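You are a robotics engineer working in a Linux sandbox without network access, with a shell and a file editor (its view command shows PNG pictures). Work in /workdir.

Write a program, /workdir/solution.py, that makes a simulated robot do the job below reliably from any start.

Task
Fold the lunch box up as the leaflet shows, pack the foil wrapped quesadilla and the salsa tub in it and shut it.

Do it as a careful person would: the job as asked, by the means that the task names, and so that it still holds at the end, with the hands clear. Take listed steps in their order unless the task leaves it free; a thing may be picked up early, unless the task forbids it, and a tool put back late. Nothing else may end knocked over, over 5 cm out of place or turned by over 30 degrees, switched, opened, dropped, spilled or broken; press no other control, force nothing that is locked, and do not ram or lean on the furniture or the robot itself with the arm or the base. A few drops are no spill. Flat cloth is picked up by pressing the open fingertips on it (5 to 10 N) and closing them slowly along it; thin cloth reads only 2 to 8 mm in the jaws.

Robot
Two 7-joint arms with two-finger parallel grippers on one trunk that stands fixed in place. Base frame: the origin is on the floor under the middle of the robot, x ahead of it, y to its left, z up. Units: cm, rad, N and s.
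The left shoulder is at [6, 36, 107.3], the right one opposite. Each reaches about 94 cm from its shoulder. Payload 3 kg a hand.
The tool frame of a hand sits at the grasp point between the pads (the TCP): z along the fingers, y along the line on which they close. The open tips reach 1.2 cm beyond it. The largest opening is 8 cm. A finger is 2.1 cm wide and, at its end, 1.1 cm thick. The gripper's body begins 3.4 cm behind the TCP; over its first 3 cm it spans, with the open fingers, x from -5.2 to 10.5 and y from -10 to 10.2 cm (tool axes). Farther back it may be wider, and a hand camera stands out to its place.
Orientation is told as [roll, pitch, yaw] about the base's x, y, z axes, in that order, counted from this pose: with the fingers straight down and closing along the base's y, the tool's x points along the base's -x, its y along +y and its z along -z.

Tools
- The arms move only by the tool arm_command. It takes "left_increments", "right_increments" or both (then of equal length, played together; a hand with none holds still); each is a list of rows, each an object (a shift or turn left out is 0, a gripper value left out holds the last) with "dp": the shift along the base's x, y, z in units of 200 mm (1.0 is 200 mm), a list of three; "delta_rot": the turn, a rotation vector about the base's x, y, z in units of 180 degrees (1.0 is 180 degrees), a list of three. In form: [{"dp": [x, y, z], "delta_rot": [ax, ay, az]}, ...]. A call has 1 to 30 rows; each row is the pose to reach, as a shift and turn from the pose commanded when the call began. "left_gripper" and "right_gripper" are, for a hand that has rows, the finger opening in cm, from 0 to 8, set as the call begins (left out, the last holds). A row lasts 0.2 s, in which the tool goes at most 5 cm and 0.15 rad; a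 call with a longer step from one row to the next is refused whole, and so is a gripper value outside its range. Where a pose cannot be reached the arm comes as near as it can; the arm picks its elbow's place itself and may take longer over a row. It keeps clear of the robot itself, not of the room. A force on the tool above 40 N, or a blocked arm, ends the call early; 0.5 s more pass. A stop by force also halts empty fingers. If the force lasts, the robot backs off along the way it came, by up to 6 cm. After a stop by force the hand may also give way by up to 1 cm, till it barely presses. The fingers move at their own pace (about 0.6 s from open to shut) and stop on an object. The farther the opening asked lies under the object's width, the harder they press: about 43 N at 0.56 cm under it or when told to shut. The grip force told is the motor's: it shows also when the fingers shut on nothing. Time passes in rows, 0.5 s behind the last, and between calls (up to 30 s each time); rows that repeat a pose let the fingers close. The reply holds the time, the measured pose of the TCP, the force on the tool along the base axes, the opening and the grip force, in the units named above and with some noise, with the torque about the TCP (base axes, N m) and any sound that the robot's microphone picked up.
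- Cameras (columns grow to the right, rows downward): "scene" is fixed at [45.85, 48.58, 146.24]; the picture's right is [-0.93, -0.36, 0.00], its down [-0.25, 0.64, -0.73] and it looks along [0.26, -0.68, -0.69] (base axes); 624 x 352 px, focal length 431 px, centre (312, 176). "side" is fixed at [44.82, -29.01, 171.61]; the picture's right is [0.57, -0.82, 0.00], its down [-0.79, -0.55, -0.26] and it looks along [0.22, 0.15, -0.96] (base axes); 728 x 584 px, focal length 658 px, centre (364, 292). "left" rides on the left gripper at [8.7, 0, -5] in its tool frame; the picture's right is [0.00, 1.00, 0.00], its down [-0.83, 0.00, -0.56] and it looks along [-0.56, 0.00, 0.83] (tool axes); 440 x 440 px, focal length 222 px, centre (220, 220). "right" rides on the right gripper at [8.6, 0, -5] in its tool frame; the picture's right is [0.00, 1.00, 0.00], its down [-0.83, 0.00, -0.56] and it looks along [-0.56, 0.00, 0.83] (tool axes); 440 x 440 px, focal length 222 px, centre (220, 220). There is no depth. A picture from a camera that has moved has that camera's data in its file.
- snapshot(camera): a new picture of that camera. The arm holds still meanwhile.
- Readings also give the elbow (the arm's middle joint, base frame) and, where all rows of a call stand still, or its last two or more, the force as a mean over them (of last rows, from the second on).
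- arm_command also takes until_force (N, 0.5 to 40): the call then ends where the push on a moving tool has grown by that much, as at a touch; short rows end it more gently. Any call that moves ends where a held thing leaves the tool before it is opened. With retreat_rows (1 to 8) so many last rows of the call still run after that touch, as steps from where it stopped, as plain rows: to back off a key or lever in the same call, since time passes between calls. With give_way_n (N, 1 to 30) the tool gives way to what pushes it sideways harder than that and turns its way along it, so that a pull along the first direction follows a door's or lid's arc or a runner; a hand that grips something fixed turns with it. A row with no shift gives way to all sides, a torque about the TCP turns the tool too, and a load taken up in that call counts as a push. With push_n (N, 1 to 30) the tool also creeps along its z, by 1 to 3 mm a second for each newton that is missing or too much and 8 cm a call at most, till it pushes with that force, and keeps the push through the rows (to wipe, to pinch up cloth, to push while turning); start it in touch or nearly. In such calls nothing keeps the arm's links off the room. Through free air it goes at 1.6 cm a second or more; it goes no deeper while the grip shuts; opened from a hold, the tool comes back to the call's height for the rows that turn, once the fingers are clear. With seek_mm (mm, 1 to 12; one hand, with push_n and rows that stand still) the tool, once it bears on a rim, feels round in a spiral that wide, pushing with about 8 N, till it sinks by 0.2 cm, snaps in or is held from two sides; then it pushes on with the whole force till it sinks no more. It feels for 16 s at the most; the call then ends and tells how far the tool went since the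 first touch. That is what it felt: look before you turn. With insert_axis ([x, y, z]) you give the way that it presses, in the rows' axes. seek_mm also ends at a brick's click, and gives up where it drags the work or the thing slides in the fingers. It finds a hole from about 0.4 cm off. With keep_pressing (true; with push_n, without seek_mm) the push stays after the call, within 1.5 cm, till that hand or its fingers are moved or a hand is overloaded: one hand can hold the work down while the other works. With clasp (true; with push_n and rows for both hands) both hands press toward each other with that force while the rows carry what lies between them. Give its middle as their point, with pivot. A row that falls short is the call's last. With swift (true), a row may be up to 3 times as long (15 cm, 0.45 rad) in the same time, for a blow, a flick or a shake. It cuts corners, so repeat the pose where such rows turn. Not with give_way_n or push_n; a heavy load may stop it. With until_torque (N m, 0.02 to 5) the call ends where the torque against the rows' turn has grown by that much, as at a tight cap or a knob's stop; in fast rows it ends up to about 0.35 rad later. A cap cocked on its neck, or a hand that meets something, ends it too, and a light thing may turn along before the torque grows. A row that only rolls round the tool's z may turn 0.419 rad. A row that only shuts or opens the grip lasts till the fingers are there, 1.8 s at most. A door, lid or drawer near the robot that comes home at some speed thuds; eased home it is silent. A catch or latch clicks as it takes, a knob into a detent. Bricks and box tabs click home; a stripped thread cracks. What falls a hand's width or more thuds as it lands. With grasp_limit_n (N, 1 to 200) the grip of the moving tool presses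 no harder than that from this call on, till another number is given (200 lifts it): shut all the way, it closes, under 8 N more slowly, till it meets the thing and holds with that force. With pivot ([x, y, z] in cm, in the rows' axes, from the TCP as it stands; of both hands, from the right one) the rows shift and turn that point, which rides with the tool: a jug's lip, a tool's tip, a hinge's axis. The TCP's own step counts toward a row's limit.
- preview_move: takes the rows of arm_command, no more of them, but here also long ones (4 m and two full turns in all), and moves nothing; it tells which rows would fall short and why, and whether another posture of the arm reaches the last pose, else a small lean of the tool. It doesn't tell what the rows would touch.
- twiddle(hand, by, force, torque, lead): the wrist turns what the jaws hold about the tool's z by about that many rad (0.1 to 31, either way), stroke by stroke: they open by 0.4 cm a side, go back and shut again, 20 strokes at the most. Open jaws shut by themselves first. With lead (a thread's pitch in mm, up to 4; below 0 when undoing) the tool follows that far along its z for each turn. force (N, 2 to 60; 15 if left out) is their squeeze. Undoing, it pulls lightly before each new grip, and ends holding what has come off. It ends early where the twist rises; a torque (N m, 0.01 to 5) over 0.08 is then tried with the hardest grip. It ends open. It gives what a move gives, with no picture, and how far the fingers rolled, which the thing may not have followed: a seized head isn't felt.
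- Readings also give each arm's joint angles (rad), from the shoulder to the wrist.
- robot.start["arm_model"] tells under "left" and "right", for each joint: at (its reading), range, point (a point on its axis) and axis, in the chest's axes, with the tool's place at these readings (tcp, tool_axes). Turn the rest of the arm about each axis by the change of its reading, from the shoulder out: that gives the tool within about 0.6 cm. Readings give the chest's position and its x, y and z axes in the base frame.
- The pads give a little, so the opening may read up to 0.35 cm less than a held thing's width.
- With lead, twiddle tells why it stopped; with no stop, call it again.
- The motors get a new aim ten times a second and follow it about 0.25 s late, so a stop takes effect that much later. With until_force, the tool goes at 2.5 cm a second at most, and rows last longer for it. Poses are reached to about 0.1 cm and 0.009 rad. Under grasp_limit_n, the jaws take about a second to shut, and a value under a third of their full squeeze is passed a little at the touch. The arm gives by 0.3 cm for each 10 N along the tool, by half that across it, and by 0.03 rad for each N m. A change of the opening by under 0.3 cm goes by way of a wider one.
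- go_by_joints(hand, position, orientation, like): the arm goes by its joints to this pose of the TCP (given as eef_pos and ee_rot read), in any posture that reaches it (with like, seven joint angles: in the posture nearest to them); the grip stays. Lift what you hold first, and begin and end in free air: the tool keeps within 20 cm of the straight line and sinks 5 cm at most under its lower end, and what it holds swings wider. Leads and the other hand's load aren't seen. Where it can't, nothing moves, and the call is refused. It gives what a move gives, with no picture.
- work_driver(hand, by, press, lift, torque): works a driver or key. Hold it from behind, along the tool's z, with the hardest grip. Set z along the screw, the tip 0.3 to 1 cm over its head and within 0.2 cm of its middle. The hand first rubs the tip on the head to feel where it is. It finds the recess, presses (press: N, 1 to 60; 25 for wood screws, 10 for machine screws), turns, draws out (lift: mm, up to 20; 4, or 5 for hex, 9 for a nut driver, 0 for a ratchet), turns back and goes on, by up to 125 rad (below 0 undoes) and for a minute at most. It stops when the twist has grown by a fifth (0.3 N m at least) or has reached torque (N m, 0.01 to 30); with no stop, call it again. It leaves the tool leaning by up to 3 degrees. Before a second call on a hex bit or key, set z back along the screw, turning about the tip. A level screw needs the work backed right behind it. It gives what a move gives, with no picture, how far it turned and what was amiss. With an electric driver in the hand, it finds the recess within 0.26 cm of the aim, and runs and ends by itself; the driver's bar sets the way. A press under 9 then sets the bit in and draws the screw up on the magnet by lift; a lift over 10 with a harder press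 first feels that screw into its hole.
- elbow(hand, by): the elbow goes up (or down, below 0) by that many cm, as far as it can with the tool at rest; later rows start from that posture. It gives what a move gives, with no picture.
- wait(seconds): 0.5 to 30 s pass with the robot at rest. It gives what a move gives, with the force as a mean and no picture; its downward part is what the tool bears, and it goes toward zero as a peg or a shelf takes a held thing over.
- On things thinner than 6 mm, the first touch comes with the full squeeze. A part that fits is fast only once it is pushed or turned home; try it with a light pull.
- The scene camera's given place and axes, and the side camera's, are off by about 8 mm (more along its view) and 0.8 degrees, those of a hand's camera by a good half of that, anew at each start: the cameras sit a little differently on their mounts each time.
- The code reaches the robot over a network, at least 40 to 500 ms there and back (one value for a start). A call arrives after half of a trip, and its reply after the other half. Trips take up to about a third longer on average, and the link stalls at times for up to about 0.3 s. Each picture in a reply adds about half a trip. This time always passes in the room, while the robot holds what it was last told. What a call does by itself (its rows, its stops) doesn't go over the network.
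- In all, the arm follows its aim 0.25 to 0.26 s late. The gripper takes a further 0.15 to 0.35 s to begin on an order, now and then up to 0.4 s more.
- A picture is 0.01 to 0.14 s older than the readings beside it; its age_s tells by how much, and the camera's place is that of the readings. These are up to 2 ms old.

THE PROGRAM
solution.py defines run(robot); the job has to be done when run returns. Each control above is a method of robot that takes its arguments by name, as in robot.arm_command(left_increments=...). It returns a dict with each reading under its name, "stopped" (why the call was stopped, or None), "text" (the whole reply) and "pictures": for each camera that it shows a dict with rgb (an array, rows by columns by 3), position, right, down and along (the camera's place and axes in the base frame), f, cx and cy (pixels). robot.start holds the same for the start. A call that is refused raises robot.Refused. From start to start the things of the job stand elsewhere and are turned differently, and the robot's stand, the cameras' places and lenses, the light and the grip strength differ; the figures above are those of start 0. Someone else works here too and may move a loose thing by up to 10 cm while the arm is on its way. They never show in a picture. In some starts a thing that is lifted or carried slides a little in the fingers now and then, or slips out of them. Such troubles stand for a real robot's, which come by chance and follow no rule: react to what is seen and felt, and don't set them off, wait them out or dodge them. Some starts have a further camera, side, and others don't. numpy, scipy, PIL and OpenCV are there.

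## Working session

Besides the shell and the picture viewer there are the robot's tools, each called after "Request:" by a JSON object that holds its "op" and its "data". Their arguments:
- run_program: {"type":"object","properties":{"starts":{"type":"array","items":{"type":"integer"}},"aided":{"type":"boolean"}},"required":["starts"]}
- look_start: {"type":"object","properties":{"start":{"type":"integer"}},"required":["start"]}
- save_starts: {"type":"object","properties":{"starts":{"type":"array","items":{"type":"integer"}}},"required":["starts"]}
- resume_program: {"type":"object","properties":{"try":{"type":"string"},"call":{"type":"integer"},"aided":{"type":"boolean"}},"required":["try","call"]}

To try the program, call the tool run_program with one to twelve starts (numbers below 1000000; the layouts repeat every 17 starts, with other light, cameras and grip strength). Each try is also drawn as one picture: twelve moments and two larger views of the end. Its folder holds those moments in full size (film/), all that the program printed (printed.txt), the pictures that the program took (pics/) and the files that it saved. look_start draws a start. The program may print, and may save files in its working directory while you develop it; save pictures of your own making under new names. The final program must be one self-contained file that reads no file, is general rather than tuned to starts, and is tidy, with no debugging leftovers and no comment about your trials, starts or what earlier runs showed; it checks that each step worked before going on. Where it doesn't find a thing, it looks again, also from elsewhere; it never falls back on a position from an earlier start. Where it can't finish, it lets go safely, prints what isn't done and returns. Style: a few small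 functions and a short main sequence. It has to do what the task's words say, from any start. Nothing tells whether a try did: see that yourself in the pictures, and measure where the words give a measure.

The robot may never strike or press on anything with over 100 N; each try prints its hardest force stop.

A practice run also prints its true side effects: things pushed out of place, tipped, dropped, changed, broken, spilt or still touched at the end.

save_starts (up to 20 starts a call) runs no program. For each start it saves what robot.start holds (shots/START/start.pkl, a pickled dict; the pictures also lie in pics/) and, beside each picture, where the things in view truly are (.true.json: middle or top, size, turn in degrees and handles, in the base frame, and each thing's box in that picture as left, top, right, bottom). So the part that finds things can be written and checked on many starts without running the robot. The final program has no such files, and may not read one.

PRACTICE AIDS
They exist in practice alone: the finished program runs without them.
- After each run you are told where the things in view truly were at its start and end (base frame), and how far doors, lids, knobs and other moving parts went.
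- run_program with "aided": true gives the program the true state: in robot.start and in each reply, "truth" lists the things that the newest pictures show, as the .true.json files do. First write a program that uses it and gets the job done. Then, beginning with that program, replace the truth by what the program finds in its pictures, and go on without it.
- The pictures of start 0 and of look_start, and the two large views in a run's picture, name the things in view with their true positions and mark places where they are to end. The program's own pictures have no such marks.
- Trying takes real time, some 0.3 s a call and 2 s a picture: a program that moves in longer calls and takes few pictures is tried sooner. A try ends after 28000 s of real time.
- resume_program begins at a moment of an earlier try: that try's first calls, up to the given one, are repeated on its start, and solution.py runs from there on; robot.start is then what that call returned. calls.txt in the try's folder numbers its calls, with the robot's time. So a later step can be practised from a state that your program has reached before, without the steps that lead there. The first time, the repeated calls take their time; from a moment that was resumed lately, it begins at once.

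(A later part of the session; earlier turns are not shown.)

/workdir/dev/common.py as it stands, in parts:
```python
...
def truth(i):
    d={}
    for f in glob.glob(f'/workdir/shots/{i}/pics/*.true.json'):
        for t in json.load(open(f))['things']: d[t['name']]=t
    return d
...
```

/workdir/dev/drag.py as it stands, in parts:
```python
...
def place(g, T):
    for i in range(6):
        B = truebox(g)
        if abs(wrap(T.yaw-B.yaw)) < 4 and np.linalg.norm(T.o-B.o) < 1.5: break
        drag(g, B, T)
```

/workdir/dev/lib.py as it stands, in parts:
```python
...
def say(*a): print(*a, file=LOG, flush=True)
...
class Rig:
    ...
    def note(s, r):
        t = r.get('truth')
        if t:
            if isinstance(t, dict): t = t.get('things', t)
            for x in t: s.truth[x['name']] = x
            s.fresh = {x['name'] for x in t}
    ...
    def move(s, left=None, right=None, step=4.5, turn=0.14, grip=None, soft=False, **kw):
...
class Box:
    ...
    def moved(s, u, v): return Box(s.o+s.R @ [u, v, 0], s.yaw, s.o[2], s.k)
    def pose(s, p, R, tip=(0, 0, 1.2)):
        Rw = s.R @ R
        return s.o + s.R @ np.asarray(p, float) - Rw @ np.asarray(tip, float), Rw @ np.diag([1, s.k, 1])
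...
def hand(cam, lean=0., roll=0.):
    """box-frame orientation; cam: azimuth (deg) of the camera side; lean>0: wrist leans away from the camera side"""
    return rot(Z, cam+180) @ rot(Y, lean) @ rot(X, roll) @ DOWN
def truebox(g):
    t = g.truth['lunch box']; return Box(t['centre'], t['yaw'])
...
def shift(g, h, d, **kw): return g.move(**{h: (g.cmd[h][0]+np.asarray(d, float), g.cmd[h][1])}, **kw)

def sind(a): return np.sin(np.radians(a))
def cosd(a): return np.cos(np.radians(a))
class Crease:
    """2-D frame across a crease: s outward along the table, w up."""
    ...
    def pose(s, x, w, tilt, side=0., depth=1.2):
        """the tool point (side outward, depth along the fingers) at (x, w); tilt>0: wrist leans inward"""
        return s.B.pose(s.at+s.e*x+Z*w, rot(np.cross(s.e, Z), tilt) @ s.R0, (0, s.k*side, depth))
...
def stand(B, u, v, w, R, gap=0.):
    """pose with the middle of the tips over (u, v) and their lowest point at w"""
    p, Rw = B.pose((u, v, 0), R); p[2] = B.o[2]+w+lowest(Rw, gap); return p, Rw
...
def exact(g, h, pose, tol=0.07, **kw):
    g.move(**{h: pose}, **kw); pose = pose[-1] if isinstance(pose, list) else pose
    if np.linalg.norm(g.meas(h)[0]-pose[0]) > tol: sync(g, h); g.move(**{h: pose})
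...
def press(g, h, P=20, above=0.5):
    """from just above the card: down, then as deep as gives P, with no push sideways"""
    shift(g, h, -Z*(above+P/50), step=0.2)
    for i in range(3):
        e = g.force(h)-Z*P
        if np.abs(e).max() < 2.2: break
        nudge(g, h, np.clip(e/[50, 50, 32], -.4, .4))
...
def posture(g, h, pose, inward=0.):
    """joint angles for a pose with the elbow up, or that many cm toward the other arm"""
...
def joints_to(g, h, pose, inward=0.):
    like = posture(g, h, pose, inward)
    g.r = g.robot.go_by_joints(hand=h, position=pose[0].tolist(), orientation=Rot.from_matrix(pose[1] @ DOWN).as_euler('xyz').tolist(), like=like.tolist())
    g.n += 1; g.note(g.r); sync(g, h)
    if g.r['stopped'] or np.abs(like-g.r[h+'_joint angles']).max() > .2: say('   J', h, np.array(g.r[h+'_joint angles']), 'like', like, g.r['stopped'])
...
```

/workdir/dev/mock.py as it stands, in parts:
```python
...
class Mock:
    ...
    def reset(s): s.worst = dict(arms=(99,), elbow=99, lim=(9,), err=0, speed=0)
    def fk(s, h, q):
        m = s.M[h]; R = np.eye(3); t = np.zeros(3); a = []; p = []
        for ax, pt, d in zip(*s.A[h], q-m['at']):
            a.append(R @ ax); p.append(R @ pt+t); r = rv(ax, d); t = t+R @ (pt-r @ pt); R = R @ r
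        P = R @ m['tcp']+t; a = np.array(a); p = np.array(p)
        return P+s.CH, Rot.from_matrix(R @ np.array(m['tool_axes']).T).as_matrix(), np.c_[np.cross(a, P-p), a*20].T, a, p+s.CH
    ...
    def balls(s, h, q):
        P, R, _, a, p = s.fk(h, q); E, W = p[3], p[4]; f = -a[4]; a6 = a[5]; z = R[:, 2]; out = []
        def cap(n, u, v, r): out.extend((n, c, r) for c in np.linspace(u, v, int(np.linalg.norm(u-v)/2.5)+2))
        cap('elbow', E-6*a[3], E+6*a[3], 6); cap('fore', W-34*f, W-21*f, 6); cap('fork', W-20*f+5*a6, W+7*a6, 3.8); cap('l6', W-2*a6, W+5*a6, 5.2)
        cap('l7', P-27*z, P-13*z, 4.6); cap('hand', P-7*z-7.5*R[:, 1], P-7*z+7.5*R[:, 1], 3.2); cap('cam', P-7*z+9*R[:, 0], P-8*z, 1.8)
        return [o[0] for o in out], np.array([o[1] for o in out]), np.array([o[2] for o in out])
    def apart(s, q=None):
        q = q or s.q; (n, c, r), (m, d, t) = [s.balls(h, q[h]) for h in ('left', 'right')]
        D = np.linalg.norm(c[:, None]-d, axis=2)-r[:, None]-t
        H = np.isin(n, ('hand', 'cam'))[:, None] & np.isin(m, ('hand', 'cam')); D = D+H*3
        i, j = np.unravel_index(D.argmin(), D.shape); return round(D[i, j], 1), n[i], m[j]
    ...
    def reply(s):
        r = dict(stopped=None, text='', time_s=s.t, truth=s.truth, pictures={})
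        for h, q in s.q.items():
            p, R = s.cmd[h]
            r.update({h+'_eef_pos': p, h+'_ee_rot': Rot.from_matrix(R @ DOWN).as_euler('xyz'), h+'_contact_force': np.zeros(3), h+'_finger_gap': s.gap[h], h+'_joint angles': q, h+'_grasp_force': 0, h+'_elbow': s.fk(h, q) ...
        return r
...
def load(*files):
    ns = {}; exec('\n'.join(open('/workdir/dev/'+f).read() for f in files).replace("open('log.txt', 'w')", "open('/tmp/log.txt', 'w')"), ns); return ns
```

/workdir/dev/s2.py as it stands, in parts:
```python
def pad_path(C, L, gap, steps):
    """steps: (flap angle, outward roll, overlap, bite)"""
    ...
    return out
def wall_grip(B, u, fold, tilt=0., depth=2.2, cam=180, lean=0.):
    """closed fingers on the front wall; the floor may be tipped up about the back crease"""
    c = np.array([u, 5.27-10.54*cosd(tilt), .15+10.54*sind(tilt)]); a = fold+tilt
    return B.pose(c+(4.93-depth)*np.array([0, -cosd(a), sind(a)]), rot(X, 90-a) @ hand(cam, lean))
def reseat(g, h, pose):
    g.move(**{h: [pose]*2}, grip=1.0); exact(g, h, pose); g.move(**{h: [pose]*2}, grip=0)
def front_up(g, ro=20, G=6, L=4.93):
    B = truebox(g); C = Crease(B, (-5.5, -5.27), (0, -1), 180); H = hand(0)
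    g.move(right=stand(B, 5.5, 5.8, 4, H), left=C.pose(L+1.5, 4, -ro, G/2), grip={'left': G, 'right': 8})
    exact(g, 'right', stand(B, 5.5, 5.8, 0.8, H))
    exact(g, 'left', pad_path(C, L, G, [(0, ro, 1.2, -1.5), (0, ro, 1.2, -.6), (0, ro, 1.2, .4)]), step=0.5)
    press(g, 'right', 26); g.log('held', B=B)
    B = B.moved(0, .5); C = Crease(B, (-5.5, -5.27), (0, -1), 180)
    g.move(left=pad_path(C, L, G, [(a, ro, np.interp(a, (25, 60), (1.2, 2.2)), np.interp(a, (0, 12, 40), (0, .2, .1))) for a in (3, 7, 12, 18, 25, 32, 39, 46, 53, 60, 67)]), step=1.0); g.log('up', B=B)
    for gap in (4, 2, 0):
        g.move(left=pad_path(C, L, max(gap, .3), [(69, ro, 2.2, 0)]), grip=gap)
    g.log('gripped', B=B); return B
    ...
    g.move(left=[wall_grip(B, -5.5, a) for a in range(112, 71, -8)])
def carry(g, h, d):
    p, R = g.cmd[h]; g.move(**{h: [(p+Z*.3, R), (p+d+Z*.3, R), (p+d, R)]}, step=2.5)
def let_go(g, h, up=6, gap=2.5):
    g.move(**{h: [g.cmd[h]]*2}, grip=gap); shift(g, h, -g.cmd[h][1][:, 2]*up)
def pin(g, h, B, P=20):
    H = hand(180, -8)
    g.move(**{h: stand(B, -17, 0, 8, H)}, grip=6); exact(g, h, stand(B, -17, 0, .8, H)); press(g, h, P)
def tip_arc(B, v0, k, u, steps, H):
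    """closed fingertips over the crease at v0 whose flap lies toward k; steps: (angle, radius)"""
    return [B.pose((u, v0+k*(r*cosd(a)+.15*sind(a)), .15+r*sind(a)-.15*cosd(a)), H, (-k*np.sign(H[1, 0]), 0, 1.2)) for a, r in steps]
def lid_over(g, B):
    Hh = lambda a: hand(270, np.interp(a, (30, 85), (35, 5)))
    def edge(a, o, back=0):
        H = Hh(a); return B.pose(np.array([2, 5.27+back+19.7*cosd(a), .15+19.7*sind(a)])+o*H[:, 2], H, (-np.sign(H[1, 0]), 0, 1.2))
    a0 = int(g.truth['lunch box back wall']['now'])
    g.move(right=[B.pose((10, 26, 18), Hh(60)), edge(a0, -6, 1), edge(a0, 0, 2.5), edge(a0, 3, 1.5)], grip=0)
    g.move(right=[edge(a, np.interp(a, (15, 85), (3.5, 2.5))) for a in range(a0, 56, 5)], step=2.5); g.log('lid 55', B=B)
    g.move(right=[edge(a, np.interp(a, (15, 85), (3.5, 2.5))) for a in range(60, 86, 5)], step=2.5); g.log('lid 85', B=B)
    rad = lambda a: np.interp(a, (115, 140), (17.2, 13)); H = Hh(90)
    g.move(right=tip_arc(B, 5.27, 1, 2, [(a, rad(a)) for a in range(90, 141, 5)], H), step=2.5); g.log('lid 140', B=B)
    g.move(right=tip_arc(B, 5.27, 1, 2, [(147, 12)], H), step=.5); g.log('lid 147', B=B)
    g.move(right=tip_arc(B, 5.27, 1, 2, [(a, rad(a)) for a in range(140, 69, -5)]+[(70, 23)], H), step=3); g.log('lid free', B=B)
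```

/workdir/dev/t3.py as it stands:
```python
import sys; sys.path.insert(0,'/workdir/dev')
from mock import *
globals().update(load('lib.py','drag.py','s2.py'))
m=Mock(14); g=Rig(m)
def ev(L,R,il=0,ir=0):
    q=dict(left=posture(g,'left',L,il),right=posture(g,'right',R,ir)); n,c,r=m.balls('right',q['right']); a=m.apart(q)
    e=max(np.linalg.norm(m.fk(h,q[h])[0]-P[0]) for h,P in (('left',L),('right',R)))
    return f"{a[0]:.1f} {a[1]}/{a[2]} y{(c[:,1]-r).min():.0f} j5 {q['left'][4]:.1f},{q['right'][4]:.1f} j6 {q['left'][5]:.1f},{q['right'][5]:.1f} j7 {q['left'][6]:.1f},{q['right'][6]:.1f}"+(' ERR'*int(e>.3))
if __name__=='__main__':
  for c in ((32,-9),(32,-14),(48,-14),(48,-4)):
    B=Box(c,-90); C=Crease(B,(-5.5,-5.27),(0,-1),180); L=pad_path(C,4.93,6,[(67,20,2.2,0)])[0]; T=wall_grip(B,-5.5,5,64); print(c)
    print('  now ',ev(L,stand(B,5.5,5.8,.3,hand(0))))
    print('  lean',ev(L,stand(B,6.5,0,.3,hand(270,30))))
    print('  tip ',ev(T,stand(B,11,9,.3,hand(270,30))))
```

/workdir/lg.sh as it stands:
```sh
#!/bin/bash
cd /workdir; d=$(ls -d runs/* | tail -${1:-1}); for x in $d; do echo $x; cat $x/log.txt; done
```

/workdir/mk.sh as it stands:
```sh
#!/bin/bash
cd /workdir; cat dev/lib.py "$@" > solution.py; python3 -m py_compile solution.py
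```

Request:
{"op": "run_program", "data": {"starts": [14]}}

```text
start 14: the program ran to its end; ended at 180 s after 66 calls; force stops 2, the hardest at 47 N; side effects: none; picture: runs/046_start14/film.png
truly, at the start (base frame, cm): lunch box middle [46.8, -7.0, 74.1], turned -74.0 degrees; foil wrapped quesadilla middle [40.9, -37.6, 74.8], turned -6.0 degrees; lunch box inside top [47.2, -6.9, 74.3], turned -74.0 degrees; salsa tub middle [51.3, -33.1, 75.0], turned -116.0 degrees; lunch box left wall top middle [43.0, 6.3, 74.1], turned to 0.0 degrees (shut 90.0, open 0.0); lunch box left outer wall middle [43.8, 3.5, 74.1], turned to -0.0 degrees (shut 90.0, open 0.0); lunch box left inner wall middle [42.2, 9.0, 74.1], turned to 0.0 degrees (shut 90.0, open 0.0); lunch box left front ear middle [36.6, 0.8, 74.1], turned to -0.0 degrees (shut 90.0, open 0.0); lunch box right inner wall middle [51.4, -22.9, 74.1], turned to 0.0 degrees (shut 90.0, open 0.0); lunch box left back ear middle [51.3, 5.0, 74.1], turned to 0.0 degrees (shut 90.0, open 0.0); lunch box right wall top middle [50.7, -20.2, 74.1], turned to 0.0 degrees (shut 90.0, open 0.0); lunch box right front ear middle [42.3, -19.0, 74.1], turned to -0.0 degrees (shut 90.0, open 0.0); lunch box front wall middle [39.4, -9.1, 74.1], turned to 0.0 degrees (shut 90.0, open 0.0); green lid middle [41.8, 21.2, 75.2], turned 90.0 degrees; lunch box right outer wall middle [49.9, -17.4, 74.1], turned to -0.0 degrees (shut 90.0, open 0.0); lunch box back wall middle [54.3, -4.8, 74.1], turned to -0.0 degrees (shut 90.0, open 0.0)
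truly, at the end (base frame, cm): lunch box middle [46.8, -7.0, 74.1], turned -74.0 degrees; foil wrapped quesadilla middle [40.9, -37.6, 74.8], turned -6.0 degrees; lunch box inside top [47.2, -6.9, 74.3], turned -74.0 degrees; salsa tub middle [51.3, -33.1, 75.0], turned -116.0 degrees; lunch box right outer wall middle [49.9, -17.4, 74.1], turned to -0.0 degrees (shut 90.0, open 0.0); lunch box right wall top middle [50.7, -20.2, 74.1], turned to 0.0 degrees (shut 90.0, open 0.0); lunch box right front ear middle [42.3, -19.0, 74.1], turned to -0.0 degrees (shut 90.0, open 0.0); lunch box right inner wall middle [51.4, -22.9, 74.1], turned to 0.0 degrees (shut 90.0, open 0.0); lunch box right back ear middle [57.0, -14.7, 74.1], turned to 0.0 degrees (shut 90.0, open 0.0); lunch box front wall middle [39.4, -9.1, 74.1], turned to 0.0 degrees (shut 90.0, open 0.0); lunch box back wall middle [54.3, -4.8, 74.1], turned to -0.0 degrees (shut 90.0, open 0.0); lunch box left front ear middle [36.6, 0.8, 74.1], turned to -0.0 degrees (shut 90.0, open 0.0); white lid middle [33.0, 21.2, 75.2], turned 90.0 degrees; lunch box right lid wing middle [64.3, -11.3, 74.1], turned to 0.0 degrees (shut 90.0, open 0.0); lunch box lid middle [61.7, -2.7, 74.1], turned to -0.0 degrees (shut 90.0, open 0.0); lunch box left outer wall middle [43.8, 3.5, 74.1], turned to -0.0 degrees (shut 90.0, open 0.0)
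truly, parts that move: lunch box left wall top turns from 90 (shut) to 0 (open) degrees: 0 at the start, 0 to 0 on the way, 0 at the end; lunch box left outer wall turns from 90 (shut) to 0 (open) degrees: -0 at the start, -0 to -0 on the way, -0 at the end; lunch box left inner wall turns from 90 (shut) to 0 (open) degrees: 0 at the start, 0 to 0 on the way, 0 at the end; lunch box left front ear turns from 90 (shut) to 0 (open) degrees: -0 at the start, -0 to -0 on the way, -0 at the end; lunch box right inner wall turns from 90 (shut) to 0 (open) degrees: 0 at the start, 0 to 0 on the way, 0 at the end; lunch box left back ear turns from 90 (shut) to 0 (open) degrees: 0 at the start, 0 to 0 on the way, 0 at the end; lunch box right wall top turns from 90 (shut) to 0 (open) degrees: 0 at the start, 0 to 0 on the way, 0 at the end; lunch box right front ear turns from 90 (shut) to 0 (open) degrees: -0 at the start, -0 to -0 on the way, -0 at the end
```

```bash
cd /workdir; ./lg.sh | grep -v "short by \[" | cut -c1-170 | sed 's/NOTE left hand out of reach, approached as far as the arm can//'; cat > dev/t2.py <<'E'
import pickle,sys,glob; sys.path.insert(0,'/workdir/dev')
from mock import *
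np.set_printoptions(precision=1,suppress=True,linewidth=200)
D=pickle.load(open(sorted(glob.glob('/workdir/runs/*/D.pkl'))[-1],'rb')); m=Mock(14)
def seg(a,b,c,d):
    A=np.linspace(a,b,40); C=np.linspace(c,d,40); return np.linalg.norm(A[:,None]-C,axis=2).min()
for ok,st,q in D:
    S={}
    for h in q:
        P,R,_,a,p=m.fk(h,q[h]); S[h]=dict(f=(p[3],p[4]),h=(P-27*R[:,2],P-5*R[:,2]))
    print(ok,bool(st),m.apart(q),np.array([seg(*S['left'][i],*S['right'][j]) for i in 'fh' for j in 'fh']))
E
python3 dev/t2.py | sed 's/np.float64//'
```

```text
runs/046_start14
   : row 16 (row 16: the arm would meet the other arm; short by 0.4 cm and 0.0 rad)
False [ -7.04 -16.81  -0.1 ]
   : row 3 (row 3: the arm would meet the other arm; short by 0.8 cm and 0.0 rad)
False [-10.58 -25.13   9.94]
   : row 18 (row 18: the arm would meet the other arm; short by 0.8 cm and 0.0 rad)
False [-15.1   -6.19   2.9 ]
   : row 28 (row 28: the arm would meet the other arm; short by 0.5 cm and 0.0 rad)
False [-9.78  0.03 -0.06]
   : row 21 (row 21: the arm would meet the other arm; short by 0.6 cm and 0.0 rad)
False [-13.78  -7.24  -0.08]
   : row 26 (row 26: the arm would meet the other arm; short by 0.5 cm and 0.0 rad)
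False [-8.76  8.59 -0.24]
True [-4.4  -8.15  3.16]
   : row 27 (row 27: the arm would meet the other arm; short by 0.9 cm and 0.0 rad)
False [-11.65  -3.64   3.16]
   : row 15 (row 15: the arm would meet the other arm; short by 0.9 cm and 0.0 rad)
False [-17.27  -7.53  12.08]
True [-9.72 -1.08 -0.08]
True [-8.23 -4.24  0.09]
   STOP stopped in row 25 (right hand): the force on the tool passed its limit at 45 N (the readings are from after the stop) (hand on the other arm); the commanded pos
False [-19.13   0.55  -0.21]
   STOP stopped in row 20 (right hand): the force on the tool passed its limit at 47 N (the readings are from after the stop) (hand on the other arm); the commanded pos
False [-6.36 13.84 -0.19]
   : row 8 (row 8: the arm would meet the other arm; short by 1.0 cm and 0.0 rad)
False [-10.02 -21.88   0.05]
False False ((1.2), 'hand', 'fork') [24.6 27.5 19.6 20.2]
False False ((5.8), 'hand', 'fork') [32.  37.  24.7 28.8]
False False ((4.1), 'l7', 'fork') [28.8 27.8 19.8 17. ]
False False ((-0.4), 'hand', 'fork') [24.9 20.6 17.5 10.8]
False False ((2.2), 'l7', 'fork') [25.1 24.2 18.  15.6]
False False ((1.7), 'hand', 'fork') [28.3 21.5 24.  13.8]
True False ((4.3), 'hand', 'cam') [24.8 30.  17.4 14.9]
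False False ((4.0), 'hand', 'fork') [28.2 31.  20.  15.5]
False False ((6.4), 'hand', 'fork') [33.1 39.8 23.4 23.8]
True False ((4.0), 'hand', 'fork') [27.5 28.4 24.2 14.4]
True False ((3.6), 'hand', 'fork') [26.2 28.8 22.8 14.5]
False True ((3.4), 'hand', 'fork') [33.5 31.5 28.3 21.7]
False True ((5.5), 'cam', 'hand') [31.7 24.1 29.5 17.9]
False False ((5.1), 'l7', 'fork') [28.6 32.1 19.7 24.1]
```

```bash
cd /workdir; cat > dev/t2.py <<'E'
import pickle,sys,glob; sys.path.insert(0,'/workdir/dev')
from mock import *
from scipy.optimize import least_squares
np.set_printoptions(precision=1,suppress=True,linewidth=200)
D=pickle.load(open('/workdir/runs/046_start14/D.pkl','rb')); m=Mock(14)
F=[]
for ok,st,q in D:
    S={}
    for h in q:
        P,R,_,a,p=m.fk(h,q[h]); S[h]=(P,R,p[4],-a[4],a[5])
    F.append(S)
    W,f,a6=S['right'][2:]; A=np.array([np.cross(a6,f),a6,f]); P,R=S['left'][:2]
    ends=[A@(P-7*R[:,2]+k*8*R[:,1]-W) for k in(1,-1)]
    print(int(ok),int(bool(st)),'hand end',min(ends,key=np.linalg.norm),'flange',A@(P-12*R[:,2]-W),'l7top',A@(P-24*R[:,2]-W),'Lwrist',A@(S['left'][2]-W))
E
python3 dev/t2.py
```

```text
0 0 hand end [ -4.7  12.  -10.7] flange [-11.   16.2  -5.1] l7top [-8.8 18.3  6.5] Lwrist [-4.  24.3  1.1]
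0 0 hand end [-3.9 18.8  0.6] flange [-10.1  23.2   6.3] l7top [-7.7 25.1 17.9] Lwrist [-4.1 32.  12.6]
0 0 hand end [  9.   13.8 -14.7] flange [ 2.9 18.2 -9. ] l7top [ 5.2 20.1  2.6] Lwrist [ 7.2 27.8 -2.5]
0 0 hand end [ -1.3  13.4 -15.3] flange [  7.6  10.4 -14.3] l7top [13.5 11.2 -3.8] Lwrist [13.1 19.6 -8.1]
0 0 hand end [ -5.   19.4 -12.9] flange [  3.6  15.6 -12. ] l7top [ 9.4 15.6 -1.5] Lwrist [ 5.9 24.1 -3.3]
0 0 hand end [  7.4   9.1 -18.7] flange [ 16.3   6.3 -17.7] l7top [22.3  7.3 -7.4] Lwrist [ 20.7  15.8 -11.1]
1 0 hand end [-11.8   7.7  -4. ] flange [-18.    9.5   2.9] l7top [-14.6  12.3  14. ] Lwrist [-15.7  20.1   8.9]
0 0 hand end [-6.9 14.3 -9.4] flange [-13.1  15.5  -2.4] l7top [-9.6 17.9  8.8] Lwrist [-11.5  25.9   4.2]
0 0 hand end [-2.9 19.8 -1.7] flange [-8.9 21.9  5.3] l7top [-5.1 24.1 16.4] Lwrist [-8.8 31.8 12.7]
1 0 hand end [-14.8  11.5 -15.1] flange [ -7.3  17.3 -15.2] l7top [-5.7 25.7 -6.8] Lwrist [-14.5  22.5  -6.6]
1 0 hand end [-18.1   8.9 -13. ] flange [-11.   15.1 -13. ] l7top [-9.9 23.5 -4.4] Lwrist [-18.   18.8  -3.4]
0 1 hand end [  5.4  13.6 -18.5] flange [  8.8  22.1 -16.4] l7top [14.5 24.3 -6. ] Lwrist [ 8.6 31.4 -8.2]
0 1 hand end [ 18.7  -3.  -21.2] flange [ 22.8   5.1 -18.6] l7top [28.5  6.3 -8.1] Lwrist [ 25.7  14.7 -11.4]
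0 0 hand end [-13.1  10.2  -8.5] flange [-9.3 18.3 -5.5] l7top [-4.3 19.3  5.3] Lwrist [-7.2 27.7  2.3]
```

```bash
cd /workdir; python3 - <<'E'
s=open('/workdir/dev/mock.py').read()
s=s.replace("f = -a[4];","f = a[4]*np.sign(a[4] @ (W-E));").replace("cap('fork', W-20*f+5*a6, W+7*a6, 3.8)","cap('fork', W-20*f+6*a6, W+8*a6, 4.8)").replace("cap('l7', P-27*z, P-13*z, 4.6); cap('hand', P-7*z-7.5*R[:, 1], P-7*z+7.5*R[:, 1], 3.2)","cap('l7', P-25*z, P-13*z, 5); cap('hand', P-7*z-8*R[:, 1], P-7*z+8*R[:, 1], 4)")
open('/workdir/dev/mock.py','w').write(s)
E
cat > dev/t2.py <<'E'
import pickle,sys,glob; sys.path.insert(0,'/workdir/dev')
from mock import *
D=pickle.load(open('/workdir/runs/046_start14/D.pkl','rb')); m=Mock(14)
for ok,st,q in D: print(int(ok),int(bool(st)),*m.apart(q))
E
python3 dev/t2.py | paste -sd'|'; python3 dev/t3.py
```

```text
0 0 1.8 fork fork|0 0 2.7 hand fork|0 0 2.5 l7 fork|0 0 1.4 l7 l7|0 0 2.0 l7 fork|0 0 3.4 hand l7|1 0 3.5 hand l6|0 0 3.6 hand hand|0 0 3.4 hand fork|1 0 2.6 l7 hand|1 0 3.5 l7 hand|0 1 1.2 hand hand|0 1 4.7 cam hand|0 0 2.7 l7 fork
(32, -9)
  now  0.5 l7/fork y-36 j5 -1.2,0.0 j6 0.3,0.1 j7 0.6,-1.0
  lean -0.9 fork/fork y-35 j5 -1.2,0.5 j6 0.3,0.7 j7 0.6,0.1
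  tip  3.4 hand/fork y-39 j5 -0.9,0.3 j6 0.4,0.8 j7 0.2,0.1
(32, -14)
  now  -0.6 l7/fork y-39 j5 -1.0,0.0 j6 0.4,0.0 j7 0.5,-1.1
  lean -0.1 fork/fork y-38 j5 -1.0,0.4 j6 0.4,0.7 j7 0.5,0.1
  tip  3.3 hand/fork y-42 j5 -0.8,0.2 j6 0.5,0.8 j7 0.2,0.1
(48, -14)
  now  -1.6 l7/fork y-40 j5 -0.9,0.0 j6 0.3,0.3 j7 0.1,-1.2
  lean 3.0 hand/hand y-39 j5 -0.9,0.2 j6 0.3,1.0 j7 0.1,0.1
  tip  3.3 hand/fork y-42 j5 -0.7,0.1 j6 0.4,1.1 j7 -0.1,0.1
(48, -4)
  now  -0.4 l7/fork y-35 j5 -1.2,0.0 j6 0.2,0.4 j7 0.3,-1.1
  lean 3.0 hand/hand y-34 j5 -1.2,0.3 j6 0.2,1.0 j7 0.3,0.2
  tip  3.7 hand/fork y-37 j5 -0.8,0.2 j6 0.3,1.2 j7 -0.2,0.2
```

```bash
cd /workdir; cat > dev/t4.py <<'E'
from t3 import *
for c in ((32,-14),(32,-4),(48,-14),(48,-4)):
    B=Box(c,-90); print(c)
    for ll in (0,-12):
      C=Crease(B,(-6,-5.27),(0,-1),180); C.R0=hand(180,ll); L=pad_path(C,4.93,6,[(67,20,2.2,0)])[0]; T=wall_grip(B,-6,5,64,lean=ll)
      for ir in (-7,):
        print(' ',ll,ir,'now ',ev(L,stand(B,6,5.8,.3,hand(0)),0,ir),'| -8:',ev(L,stand(B,6,5.8,.3,hand(0,-8)),0,ir)[:18])
        print(' ',ll,ir,'lean',ev(L,stand(B,6.5,0,.3,hand(270,30)),0,ir),'| tip',ev(T,stand(B,11,9,.3,hand(270,30)),0,ir)[:18])
E
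cd dev; python3 t4.py
```

```text
(32, -14)
  0 -7 now  4.0 hand/l7 y-46 j5 -1.0,-1.0 j6 0.3,0.1 j7 0.5,-0.4 | -8: 5.5 l7/fork y-46 j
  0 -7 lean 2.4 fork/fork y-45 j5 -1.0,0.1 j6 0.3,0.6 j7 0.5,0.3 | tip 5.0 hand/fork y-49
  -12 -7 now  5.5 hand/l7 y-46 j5 -1.6,-1.0 j6 0.1,0.1 j7 1.1,-0.4 | -8: 7.4 hand/l7 y-46 j
  -12 -7 lean 0.8 fork/fork y-45 j5 -1.6,0.1 j6 0.1,0.6 j7 1.1,0.3 | tip 6.5 hand/fork y-49
(32, -4)
  0 -7 now  4.0 hand/l7 y-40 j5 -1.4,-0.8 j6 0.2,0.2 j7 0.7,-0.3 | -8: 5.8 hand/l7 y-40 j
  0 -7 lean 0.5 fork/fork y-39 j5 -1.4,0.2 j6 0.2,0.7 j7 0.7,0.4 | tip 5.6 hand/fork y-43
  -12 -7 now  3.0 fork/l7 y-40 j5 -2.2,-0.8 j6 0.1,0.2 j7 1.5,-0.3 | -8: 5.8 fork/l7 y-40 j
  -12 -7 lean -2.0 fork/fork y-39 j5 -2.2,0.2 j6 0.1,0.7 j7 1.5,0.4 | tip 7.2 hand/fork y-43
(48, -14)
  0 -7 now  2.7 l7/fork y-47 j5 -0.9,-0.6 j6 0.3,0.3 j7 0.1,-0.9 | -8: 2.1 l7/fork y-47 j
  0 -7 lean 3.3 hand/hand y-46 j5 -0.9,-0.1 j6 0.3,0.9 j7 0.1,0.3 | tip 5.0 hand/fork y-49
  -12 -7 now  5.5 hand/l7 y-47 j5 -1.1,-0.6 j6 -0.0,0.3 j7 0.3,-0.9 | -8: 5.5 l7/fork y-47 j
  -12 -7 lean 4.2 hand/hand y-46 j5 -1.1,-0.1 j6 -0.0,0.9 j7 0.3,0.3 | tip 6.5 hand/fork y-49
(48, -4)
  0 -7 now  4.0 hand/l7 y-42 j5 -1.2,-0.5 j6 0.2,0.4 j7 0.3,-0.7 | -8: 4.0 l7/fork y-42 j
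  0 -7 lean 3.3 hand/hand y-41 j5 -1.2,0.0 j6 0.2,1.0 j7 0.3,0.4 | tip 5.7 hand/fork y-44
  -12 -7 now  5.5 hand/l7 y-42 j5 0.9,-0.5 j6 -0.3,0.4 j7 -1.7,-0.7 | -8: 7.4 hand/l7 y-42 j
  -12 -7 lean 4.2 hand/hand y-41 j5 0.9,0.0 j6 -0.3,1.0 j7 -1.7,0.4 | tip 7.2 hand/fork y-44
```

```bash
cd /workdir
python3 - <<'E'
s=open('/workdir/dev/lib.py').read()
s+='''def fly(g, h, pose, inward=0., up=12, grip=None):
    """up, by joints to above the pose, and down to it"""
    top = pose[0][2]+up; p, R = g.cmd[h]
    if p[2] < top-.5: g.move(**{h: (np.r_[p[:2], top], R)})
    joints_to(g, h, (np.r_[pose[0][:2], top], pose[1]), inward)
    if up or grip is not None: g.move(**{h: pose}, grip=grip)
'''
open('/workdir/dev/lib.py','w').write(s)
s=open('/workdir/dev/s2.py').read()
a=s.index("def front_up"); b=s.index("def carry")
s=s[:a]+'''U0 = -5.8
def front_up(g, ro=20, G=6, L=4.93):
    B = truebox(g); C = Crease(B, (U0, -5.27), (0, -1), 180); H = hand(0, -6)
    fly(g, 'left', C.pose(L+1.5, 4, -ro, G/2), 0, 6, G); fly(g, 'right', stand(B, 6, 5.8, 4, H), -8, 4, 8)
    exact(g, 'right', stand(B, 6, 5.8, 0.8, H))
    exact(g, 'left', pad_path(C, L, G, [(0, ro, 1.2, -1.5), (0, ro, 1.2, -.6), (0, ro, 1.2, .4)]), step=0.5)
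    press(g, 'right', 26); g.log('held', B=B)
    B = B.moved(0, .5); C = Crease(B, (U0, -5.27), (0, -1), 180)
    g.move(left=pad_path(C, L, G, [(a, ro, np.interp(a, (25, 60), (1.2, 2.2)), np.interp(a, (0, 12, 40), (0, .2, .1))) for a in (3, 7, 12, 18, 25, 32, 39, 46, 53, 60, 67)]), step=1.0); g.log('up', B=B)
    for gap in (4, 2, 0):
        g.move(left=pad_path(C, L, max(gap, .3), [(69, ro, 2.2, 0)]), grip=gap)
    g.log('gripped', B=B); return B
def tip_floor(g, B):
    H = hand(270, 25)
    shift(g, 'right', Z*1.6, step=.5); g.move(right=[stand(B, 11, 13, 3, hand(0)), stand(B, 11, 13, 3, H), stand(B, 11, 9, 1.5, H)])
    exact(g, 'right', stand(B, 11, 9, .35, H), step=.4)
    g.move(left=[wall_grip(B, U0, 69-t, t) for t in range(0, 70, 4)], step=1.5); g.log('tipped', B=B)
    g.move(left=[wall_grip(B, U0, 69-t, t) for t in range(60, 19, -5)], step=1.5)
    g.move(right=[stand(B, 11, 9, 9, H), stand(B, 16, 18, 14, H)], left=[g.cmd['left'], wall_grip(B, U0, 69)])
    g.move(left=[wall_grip(B, U0, a) for a in (80, 90)]); reseat(g, 'left', wall_grip(B, U0, 90)); g.log('seated', B=B)
    g.move(left=[wall_grip(B, U0, a) for a in range(95, 126, 5)], step=1.5); g.log('swung', B=B)
    g.move(left=[wall_grip(B, U0, a) for a in range(112, 71, -8)])
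'''+s[b:]
s=s.replace("g.move(**{h: stand(B, -17, 0, 8, H)}, grip=6); exact","fly(g, h, stand(B, -17, 0, 4, H), 0, 7, 6); exact")
a=s.index("def lid_over")
s=s[:a]+'''def lid_over(g, B, u=3.5):
    H = hand(270, 20)
    def edge(a, o, back=0):
        return B.pose(np.array([u, 5.27+back+19.7*cosd(a), .15+19.7*sind(a)])+o*H[:, 2], H, (-np.sign(H[1, 0]), 0, 1.2))
    a0 = int(g.truth['lunch box back wall']['now'])
    fly(g, 'right', edge(a0, -3, 1.5), 0, 5, 0); g.move(right=edge(a0, 4, 1.5))
    ov = lambda a: np.interp(a, (a0, 70), (4, 2))
    g.move(right=[edge(a, ov(a)) for a in range(a0, 56, 5)], step=2.5); g.log('lid 55', B=B)
    g.move(right=[edge(a, ov(a)) for a in range(60, 71, 5)], step=2.5); g.log('lid 70', B=B)
    rad = lambda a: np.interp(a, (75, 110, 140), (17.7, 16, 12))
    g.move(right=tip_arc(B, 5.27, 1, u, [(a, rad(a)) for a in range(75, 141, 5)], H), step=2.5); g.log('lid 140', B=B)
    g.move(right=tip_arc(B, 5.27, 1, u, [(147, 12)], H), step=.5); g.log('lid 147', B=B)
    g.move(right=tip_arc(B, 5.27, 1, u, [(a, rad(a)) for a in range(140, 64, -5)]+[(65, 23)], H), step=3); g.log('lid free', B=B)
'''
open('/workdir/dev/s2.py','w').write(s)
E
cat > dev/t5.py <<'E'
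import sys; sys.path.insert(0,'/workdir/dev')
from mock import *
ns=load('lib.py','drag.py',*sys.argv[1:]); globals().update(ns)
def put(*a,**k): m.put(*a,**k); g.note(m.reply())
def log(s,tag='',*a,**k):
    w=m.worst; bad=w['arms'][0]<4.3 or w['elbow']<-46 or w['lim'][0]<.15 or w['err']>.3 or w['speed']>.45
    if bad: print('   ',tag,*w['arms'],'| y',w['elbow'],'| lim',*w['lim'],'| err',w['err'],'| v',w['speed'])
    m.reset()
Rig.log=log
def fresh():
    global m,g
    m=Mock(14); g=Rig(m); return m,g
if __name__=='__main__':
  for edge in (25,33,41):
    print(edge); fresh(); c=(edge+7,-10); put(c,-90,back_wall=19)
    B=front_up(g); tip_floor(g,B); let_go(g,'left'); pin(g,'left',B); g.log('pin'); lid_over(g,B)
E
python3 dev/t5.py s2.py
```

```text
25
    held 6.5 hand l7 | y -51.7 | lim 0.22 r 4 | err 0 | v 0.57
    tipped 4.8 hand fork | y -49.8 | lim 0.35 r 4 | err 0 | v 0.16
    seated 5.3 hand fork | y -48.8 | lim 0.49 l 4 | err 0 | v 0.24
    swung 8.2 l7 hand | y -48.8 | lim 0.56 l 4 | err 0 | v 0.15
    pin 10.3 l7 hand | y -48.8 | lim 0.23 l 4 | err 0 | v 0.33
    lid 55 16.1 l7 hand | y -48.1 | lim 0.44 l 4 | err 0 | v 0.08
33
    held 6.5 hand l7 | y -51.7 | lim 0.4 r 4 | err 0 | v 0.21
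    up 5.0 hand l7 | y -46.8 | lim 0.55 r 4 | err 0 | v 0.03
    gripped 5.3 hand l7 | y -46.8 | lim 0.55 r 4 | err 0 | v 0.04
    tipped 4.0 hand fork | y -49.7 | lim 0.52 r 4 | err 0 | v 0.14
    seated 4.6 hand fork | y -48.0 | lim 0.6 l 4 | err 0 | v 0.25
    swung 8.2 l7 hand | y -48.0 | lim 0.71 l 4 | err 0 | v 0.12
    pin 10.3 l7 hand | y -48.0 | lim 0.42 l 4 | err 0 | v 0.33
    lid 55 16.1 l7 hand | y -47.1 | lim 0.52 l 4 | err 0 | v 0.08
41
    held 5.7 l7 fork | y -51.7 | lim 0.4 r 4 | err 0 | v 0.1
    up 4.1 l7 fork | y -47.1 | lim 0.76 r 4 | err 0 | v 0.02
    gripped 4.3 l7 fork | y -47.1 | lim 0.76 r 4 | err 0 | v 0.04
    tipped 3.3 hand fork | y -48.5 | lim 0.73 l 4 | err 0 | v 0.17
    seated 3.9 hand fork | y -46.1 | lim 0.73 l 4 | err 0 | v 0.24
    swung 8.2 l7 hand | y -46.1 | lim 0.85 l 2 | err 0 | v 0.1
    pin 10.3 l7 hand | y -46.1 | lim 0.64 l 4 | err 0 | v 0.3
    lid 55 16.1 l7 hand | y -45.3 | lim 0.39 r 4 | err 0.8 | v 0.26
```

```bash
cd /workdir; python3 - <<'E'
s=open('/workdir/dev/s2.py').read()
a=s.index("    H = hand(270, 25)"); b=s.index("    g.move(left=[wall_grip(B, U0, 69-t, t) for t in range(0, 70")
s=s[:a]+"""    H = hand(0)
    shift(g, 'right', Z*1.6, step=.5); g.move(right=[stand(B, 5.5, 19.5, 1.5, H)])
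    exact(g, 'right', stand(B, 5.5, 19.5, .35, H), step=.4)
"""+s[b:]
s=s.replace("[stand(B, 11, 9, 9, H), stand(B, 16, 18, 14, H)]","[stand(B, 5.5, 20, 10, H), stand(B, 10, 22, 16, H)]").replace("range(0, 70, 4)","range(0, 77, 4)")
open('/workdir/dev/s2.py','w').write(s)
E
sed -i "s/w\['elbow'\]<-46/w['elbow']<-49/" dev/t5.py; python3 dev/t5.py s2.py
cat > dev/e13.py <<'E'
def run(robot):
    g = Rig(robot)
    try:
        place(g, Box((32.2, -9), -90)); g.log('placed')
        B = front_up(g); tip_floor(g, B); let_go(g, 'left'); g.log('free')
        B = truebox(g); pin(g, 'left', B); g.log('pinned', B=B)
        lid_over(g, B)
    except Halt: say(g.r['text'][-300:])
E
./mk.sh dev/drag.py dev/s2.py dev/e13.py
```

```text
25
    held 6.5 hand l7 | y -51.7 | lim 0.22 r 4 | err 0 | v 0.57
    seated 5.4 hand fork | y -49.1 | lim 0.49 l 4 | err 0 | v 0.24
33
    held 6.5 hand l7 | y -51.7 | lim 0.4 r 4 | err 0 | v 0.21
    tipped 3.0 hand fork | y -47.8 | lim 0.52 r 4 | err 0 | v 0.13
    seated 3.2 hand fork | y -49.4 | lim 0.6 l 4 | err 0 | v 0.25
    swung 7.0 l7 hand | y -49.4 | lim 0.71 l 4 | err 0 | v 0.12
    pin 7.8 l7 hand | y -49.4 | lim 0.42 l 4 | err 0 | v 0.33
41
    held 5.7 l7 fork | y -51.7 | lim 0.4 r 4 | err 0 | v 0.1
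    up 4.1 l7 fork | y -47.1 | lim 0.76 r 4 | err 0 | v 0.02
    tipped 1.1 hand fork | y -47.5 | lim 0.73 l 4 | err 0 | v 0.15
    seated 1.4 hand fork | y -48.0 | lim 0.73 l 4 | err 0 | v 0.24
    lid 55 16.1 l7 hand | y -47.3 | lim 0.39 r 4 | err 0.8 | v 0.26
```

```bash
cd /workdir; python3 - <<'E'
s=open('/workdir/dev/s2.py').read()
a=s.index("    H = hand(0)\n    shift"); b=s.index("    g.move(left=[wall_grip(B, U0, 69-t, t) for t in range(0, 77")
s=s[:a]+"""    H = hand(270, 20)
    shift(g, 'right', Z*1.6, step=.5); g.move(right=[stand(B, 10.8, 14, 3, hand(0)), stand(B, 10.8, 14, 3, H), stand(B, 10.8, 14, 1.5, H)])
    exact(g, 'right', stand(B, 10.8, 14, .35, H), step=.4)
"""+s[b:]
s=s.replace("[stand(B, 5.5, 20, 10, H), stand(B, 10, 22, 16, H)]","[stand(B, 10.8, 15, 8, H), stand(B, 10.8, 20, 14, H)]").replace("range(0, 77, 4)","range(0, 73, 4)")
open('/workdir/dev/s2.py','w').write(s)
E
python3 dev/t5.py s2.py; ./mk.sh dev/drag.py dev/s2.py dev/e13.py
```

```text
25
    held 6.5 hand l7 | y -51.7 | lim 0.22 r 4 | err 0 | v 0.57
    tipped 5.4 hand fork | y -50.0 | lim 0.35 r 4 | err 0 | v 0.16
33
    held 6.5 hand l7 | y -51.7 | lim 0.4 r 4 | err 0 | v 0.21
    tipped 4.6 hand fork | y -49.7 | lim 0.52 r 4 | err 0 | v 0.11
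41
    held 5.7 l7 fork | y -51.7 | lim 0.4 r 4 | err 0 | v 0.1
    up 4.1 l7 fork | y -47.1 | lim 0.76 r 4 | err 0 | v 0.02
    tipped 4.0 hand fork | y -48.5 | lim 0.73 l 4 | err 0 | v 0.11
    lid 55 16.1 l7 hand | y -43.5 | lim 0.39 r 4 | err 0.8 | v 0.26
```

Request:
{"op": "run_program", "data": {"starts": [14], "aided": true}}

```text
start 14: the program ran to its end; ended at 65 s after 34 calls; force stops 1, the hardest at 40 N; side effects: lunch front is still touched; picture: runs/047_start14/film.png
truly, at the start (base frame, cm): lunch box middle [46.8, -7.0, 74.1], turned -74.0 degrees; foil wrapped quesadilla middle [40.9, -37.6, 74.8], turned -6.0 degrees; lunch box inside top [47.2, -6.9, 74.3], turned -74.0 degrees; salsa tub middle [51.3, -33.1, 75.0], turned -116.0 degrees; lunch box left wall top middle [43.0, 6.3, 74.1], turned to 0.0 degrees (shut 90.0, open 0.0); lunch box left outer wall middle [43.8, 3.5, 74.1], turned to -0.0 degrees (shut 90.0, open 0.0); lunch box left inner wall middle [42.2, 9.0, 74.1], turned to 0.0 degrees (shut 90.0, open 0.0); lunch box left front ear middle [36.6, 0.8, 74.1], turned to -0.0 degrees (shut 90.0, open 0.0); lunch box right inner wall middle [51.4, -22.9, 74.1], turned to 0.0 degrees (shut 90.0, open 0.0); lunch box left back ear middle [51.3, 5.0, 74.1], turned to 0.0 degrees (shut 90.0, open 0.0); lunch box right wall top middle [50.7, -20.2, 74.1], turned to 0.0 degrees (shut 90.0, open 0.0); lunch box right front ear middle [42.3, -19.0, 74.1], turned to -0.0 degrees (shut 90.0, open 0.0); lunch box front wall middle [39.4, -9.1, 74.1], turned to 0.0 degrees (shut 90.0, open 0.0); green lid middle [41.8, 21.2, 75.2], turned 90.0 degrees; lunch box right outer wall middle [49.9, -17.4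, 74.1], turned to -0.0 degrees (shut 90.0, open 0.0); lunch box back wall middle [54.3, -4.8, 74.1], turned to -0.0 degrees (shut 90.0, open 0.0)
truly, at the end (base frame, cm): lunch box middle [33.3, -9.6, 74.1], turned -94.0 degrees; foil wrapped quesadilla middle [40.9, -37.6, 74.8], turned -6.0 degrees; lunch box inside top [33.7, -9.7, 74.3], turned -94.0 degrees; salsa tub middle [51.3, -33.1, 75.0], turned -116.0 degrees; lunch box left front ear middle [28.2, 0.9, 76.5], turned to 0.0 degrees (shut 90.0, open 0.0); lunch box front wall middle [27.5, -9.3, 76.6], turned to 78.0 degrees (shut 90.0, open 0.0); lunch box left outer wall middle [33.9, 1.2, 74.2], turned to 0.9 degrees (shut 90.0, open 0.0); lunch box left wall top middle [34.1, 4.1, 74.2], turned to 0.4 degrees (shut 90.0, open 0.0); lunch box left inner wall middle [34.3, 6.9, 74.3], turned to 0.2 degrees (shut 90.0, open 0.0); lunch box right lid wing middle [48.1, -19.6, 75.0], turned to 1.2 degrees (shut 90.0, open 0.0); lunch box left back ear middle [41.5, 0.1, 74.2], turned to 1.4 degrees (shut 90.0, open 0.0); lunch box back wall middle [41.1, -10.1, 74.2], turned to -0.0 degrees (shut 90.0, open 0.0); lunch box right front ear middle [26.9, -19.5, 76.5], turned to 0.5 degrees (shut 90.0, open 0.0); lunch box tuck flap middle [55.8, -11.0, 76.2], turned to 1.3 degrees (shut 90.0, open 0.0); lunch box right outer wall middle [32.6, -20.5, 74.2], turned to 0.3 degrees (shut 90.0, open 0.0); lunch box lid middle [48.6, -10.6, 75.0], turned to 9.5 degrees (shut 90.0, open 0.0)
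truly, parts that move: lunch box left wall top turns from 90 (shut) to 0 (open) degrees: 0 at the start, 0 to 0.4 on the way, 0.4 at the end; lunch box left outer wall turns from 90 (shut) to 0 (open) degrees: -0 at the start, -0 to 1 on the way, 0.9 at the end; lunch box left inner wall turns from 90 (shut) to 0 (open) degrees: 0 at the start, 0 to 0.2 on the way, 0.2 at the end; lunch box left front ear turns from 90 (shut) to 0 (open) degrees: -0 at the start, -0 to -0 on the way, 0 at the end; lunch box right inner wall turns from 90 (shut) to 0 (open) degrees: 0 at the start, 0 to 0 on the way, -0 at the end; lunch box left back ear turns from 90 (shut) to 0 (open) degrees: 0 at the start, 0 to 1.4 on the way, 1.4 at the end; lunch box right wall top turns from 90 (shut) to 0 (open) degrees: 0 at the start, 0 to 0.4 on the way, 0.4 at the end; lunch box right front ear turns from 90 (shut) to 0 (open) degrees: -0 at the start, -0 to 0.5 on the way, 0.5 at the end
```

```bash
cd /workdir; ./lg.sh
```

```text
runs/047_start14
[4] dragged -20 [-18.06  -3.88   0.  ]: l[36.89 0.31 75.49] F[4.0 4.8 12.0] g0.00 r[35.39 -20.25 75.50] F[2.1 -2.6 6.9] g0.00 |  @31.4,-9.6,-93
[5] placed: l[36.83 0.25 81.04] F[0.8 -0.2 -0.3] g0.00 e[0.03 -0.01 -0.45] 0.3d r[35.34 -20.33 81.17] F[0.7 -0.3 -0.5] g0.00 e[-0.02 -0.04 -0.33] 0.3d |  @31.3,-9.6,-93
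   J left [ 0.97  0.07  0.21  2.65 -0.91  0.42  0.39] like [ 1.17  0.06  0.01  2.66 -0.89  0.41  0.38] None
[17] held: l[-5.88 -7.13 1.10] F[0.8 0.8 -0.3] g5.98 e[-0.08 -0.15 0.07] 0.4d r[6.17 5.84 1.55] F[1.1 -1.1 25.4] g8.02 e[0.09 0.03 0.88] 0.3d |  @32.0,-9.8,-93
[18] up: l[-5.86 -4.50 4.58] F[-0.5 -4.3 1.2] g6.05 e[-0.06 -0.37 -0.04] 0.4d r[6.17 5.58 1.55] F[0.9 2.6 24.6] g8.02 e[0.09 0.27 0.88] 1.2d | FW=55 RBE=2 RLW=1 ROW=1 @32.3,-9.7,-95
[21] gripped: l[-5.82 -6.58 4.08] F[0.5 6.1 5.6] g0.27 e[-0.02 0.11 0.27] 1.4d r[6.15 5.48 1.55] F[0.4 1.8 24.6] g8.01 e[0.06 0.17 0.88] 0.4d | FW=65 RBE=1 RLW=1 ROW=1 @32.2,-9.7,-94
[26] tipped: l[-5.69 0.44 13.79] F[-0.2 -1.8 -0.8] g0.21 e[0.11 -0.16 -0.05] 0.6d r[10.87 14.53 1.88] F[0.1 1.1 1.8] g8.02 e[0.07 0.12 0.09] 0.3d | BW=9 FW=29 LID=31 RBE=1 RLW=1 @37.6,-10.1,-94 tilt40
[33] seated: l[-5.75 -5.40 4.29] F[0.4 -0.6 15.8] g0.98 e[0.05 -0.13 0.21] 0.4d r[10.86 20.39 15.63] F[-0.1 0.2 -0.6] g8.02 e[0.06 -0.02 0.19] 0.1d | FW=56 LBE=1 LOW=1 LID=10 RBE=1? RLW=1 TF=1 @34.0,-9.7,-93
   STOP stopped in row 4 (left hand): the force on the tool passed its limit at 40 N (the readings are from after the stop); the commanded pose is now the measured one
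[34] HALT: l[27.56 -3.65 79.02] F[-0.1 1.8 8.4] g0.62 r[51.64 -21.54 89.62] F[0.5 -0.2 -0.7] g8.02 | FW=78 LBE=1 LOW=1 LID=10 RBE=1? RLW=1 TF=1 @33.3,-9.6,-94
t position: [0.0, -0.01, 107.28]
chest axes: [[1.0, 0.0, -0.0001], [0.0, 1.0, 0.0], [0.0001, 0.0, 1.0]]
stops so far: 1, the hardest at 40 N
stopped in row 4 (left hand): the force on the tool passed its limit at 40 N (the readings are from after the stop); the commanded pose is now the measured one
```

```bash
cd /workdir; python3 - <<'E'
s=open('/workdir/dev/s2.py').read()
s=s.replace("10.8, 14, 3, hand(0)","11.4, 12, 3, hand(0)").replace("10.8, 14, 3, H","11.4, 12, 3, H").replace("10.8, 14,","11.4, 9,").replace("10.8, 15, 8","11.4, 10, 8").replace("10.8, 20, 14","11.4, 20, 14").replace("range(0, 73, 4)","range(0, 69, 4)").replace("H = hand(270, 20)\n    shift","H = hand(270, 25)\n    shift")
s=s.replace("U0 = -5.8","U0, LEAN, IN = -6.1, -8, 5").replace("cam=180, lean=0.):","cam=180, lean=None):\n    lean = LEAN if lean is None else lean")
s=s.replace("C = Crease(B, (U0, -5.27), (0, -1), 180)","C = Crease(B, (U0, -5.27), (0, -1), 180); C.R0 = hand(180, LEAN)").replace("-ro, G/2), 0, 6, G)","-ro, G/2), IN, 6, G)")
open('/workdir/dev/s2.py','w').write(s)
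E
for i in 0 5 10; do sed -i "s/^U0, LEAN, IN = .*/U0, LEAN, IN = -6.1, -8, $i/" dev/s2.py; echo IN $i; python3 dev/t5.py s2.py | grep -v "held\|lid 55"; done
```

```text
IN 0
25
    tipped 6.6 hand fork | y -49.9 | lim 0.35 r 4 | err 0 | v 0.21
    pin 11.3 l7 hand | y -48.1 | lim 0.23 l 4 | err 0 | v 0.56
33
    tipped 5.8 hand fork | y -49.8 | lim 0.52 r 4 | err 0 | v 0.12
    pin 11.3 l7 hand | y -46.7 | lim 0.42 l 4 | err 0 | v 0.53
41
IN 5
25
    tipped 6.6 hand fork | y -49.9 | lim 0.35 r 4 | err 0 | v 0.21
    pin 11.3 l7 hand | y -48.1 | lim 0.23 l 4 | err 0 | v 0.55
33
    tipped 5.8 hand fork | y -49.8 | lim 0.39 l 6 | err 0 | v 0.12
    pin 11.3 l7 hand | y -46.7 | lim 0.42 l 4 | err 0 | v 0.55
41
IN 10
25
    tipped 6.6 hand fork | y -49.9 | lim 0.33 l 4 | err 0 | v 0.21
    pin 11.3 l7 hand | y -48.1 | lim 0.23 l 4 | err 0 | v 0.54
33
    tipped 5.8 hand fork | y -49.8 | lim 0.39 l 6 | err 0 | v 0.12
41
```

```bash
cd /workdir; sed -i "s/^U0, LEAN, IN = .*/U0, LEAN, IN = -6.1, -8, 3/; s/4, H), -8, 4, 8)/4, H), -7, 4, 8)/" dev/s2.py; python3 dev/t5.py s2.py | grep -v "lid 55"; sed -i "s/say(g.r\['text'\]\[-300:\])/say([l for l in g.r['text'].split('\\\\n') if 'lean' in l])/" dev/e13.py; ./mk.sh dev/drag.py dev/s2.py dev/e13.py; tail -2 solution.py
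```

```text
25
    held 7.8 hand l7 | y -51.7 | lim 0.22 r 4 | err 0 | v 0.58
    tipped 6.3 hand fork | y -49.3 | lim 0.34 r 4 | err 0 | v 0.22
    pin 11.3 l7 hand | y -47.6 | lim 0.23 l 4 | err 0 | v 0.57
33
    held 7.8 hand l7 | y -51.7 | lim 0.31 l 6 | err 0 | v 0.2
    pin 11.3 l7 hand | y -45.9 | lim 0.42 l 4 | err 0 | v 0.55
41
    held 7.2 hand fork | y -51.7 | lim 0.37 l 6 | err 0 | v 0.11
        lid_over(g, B)
    except Halt: say([l for l in g.r['text'].split('\n') if 'lean' in l])
```

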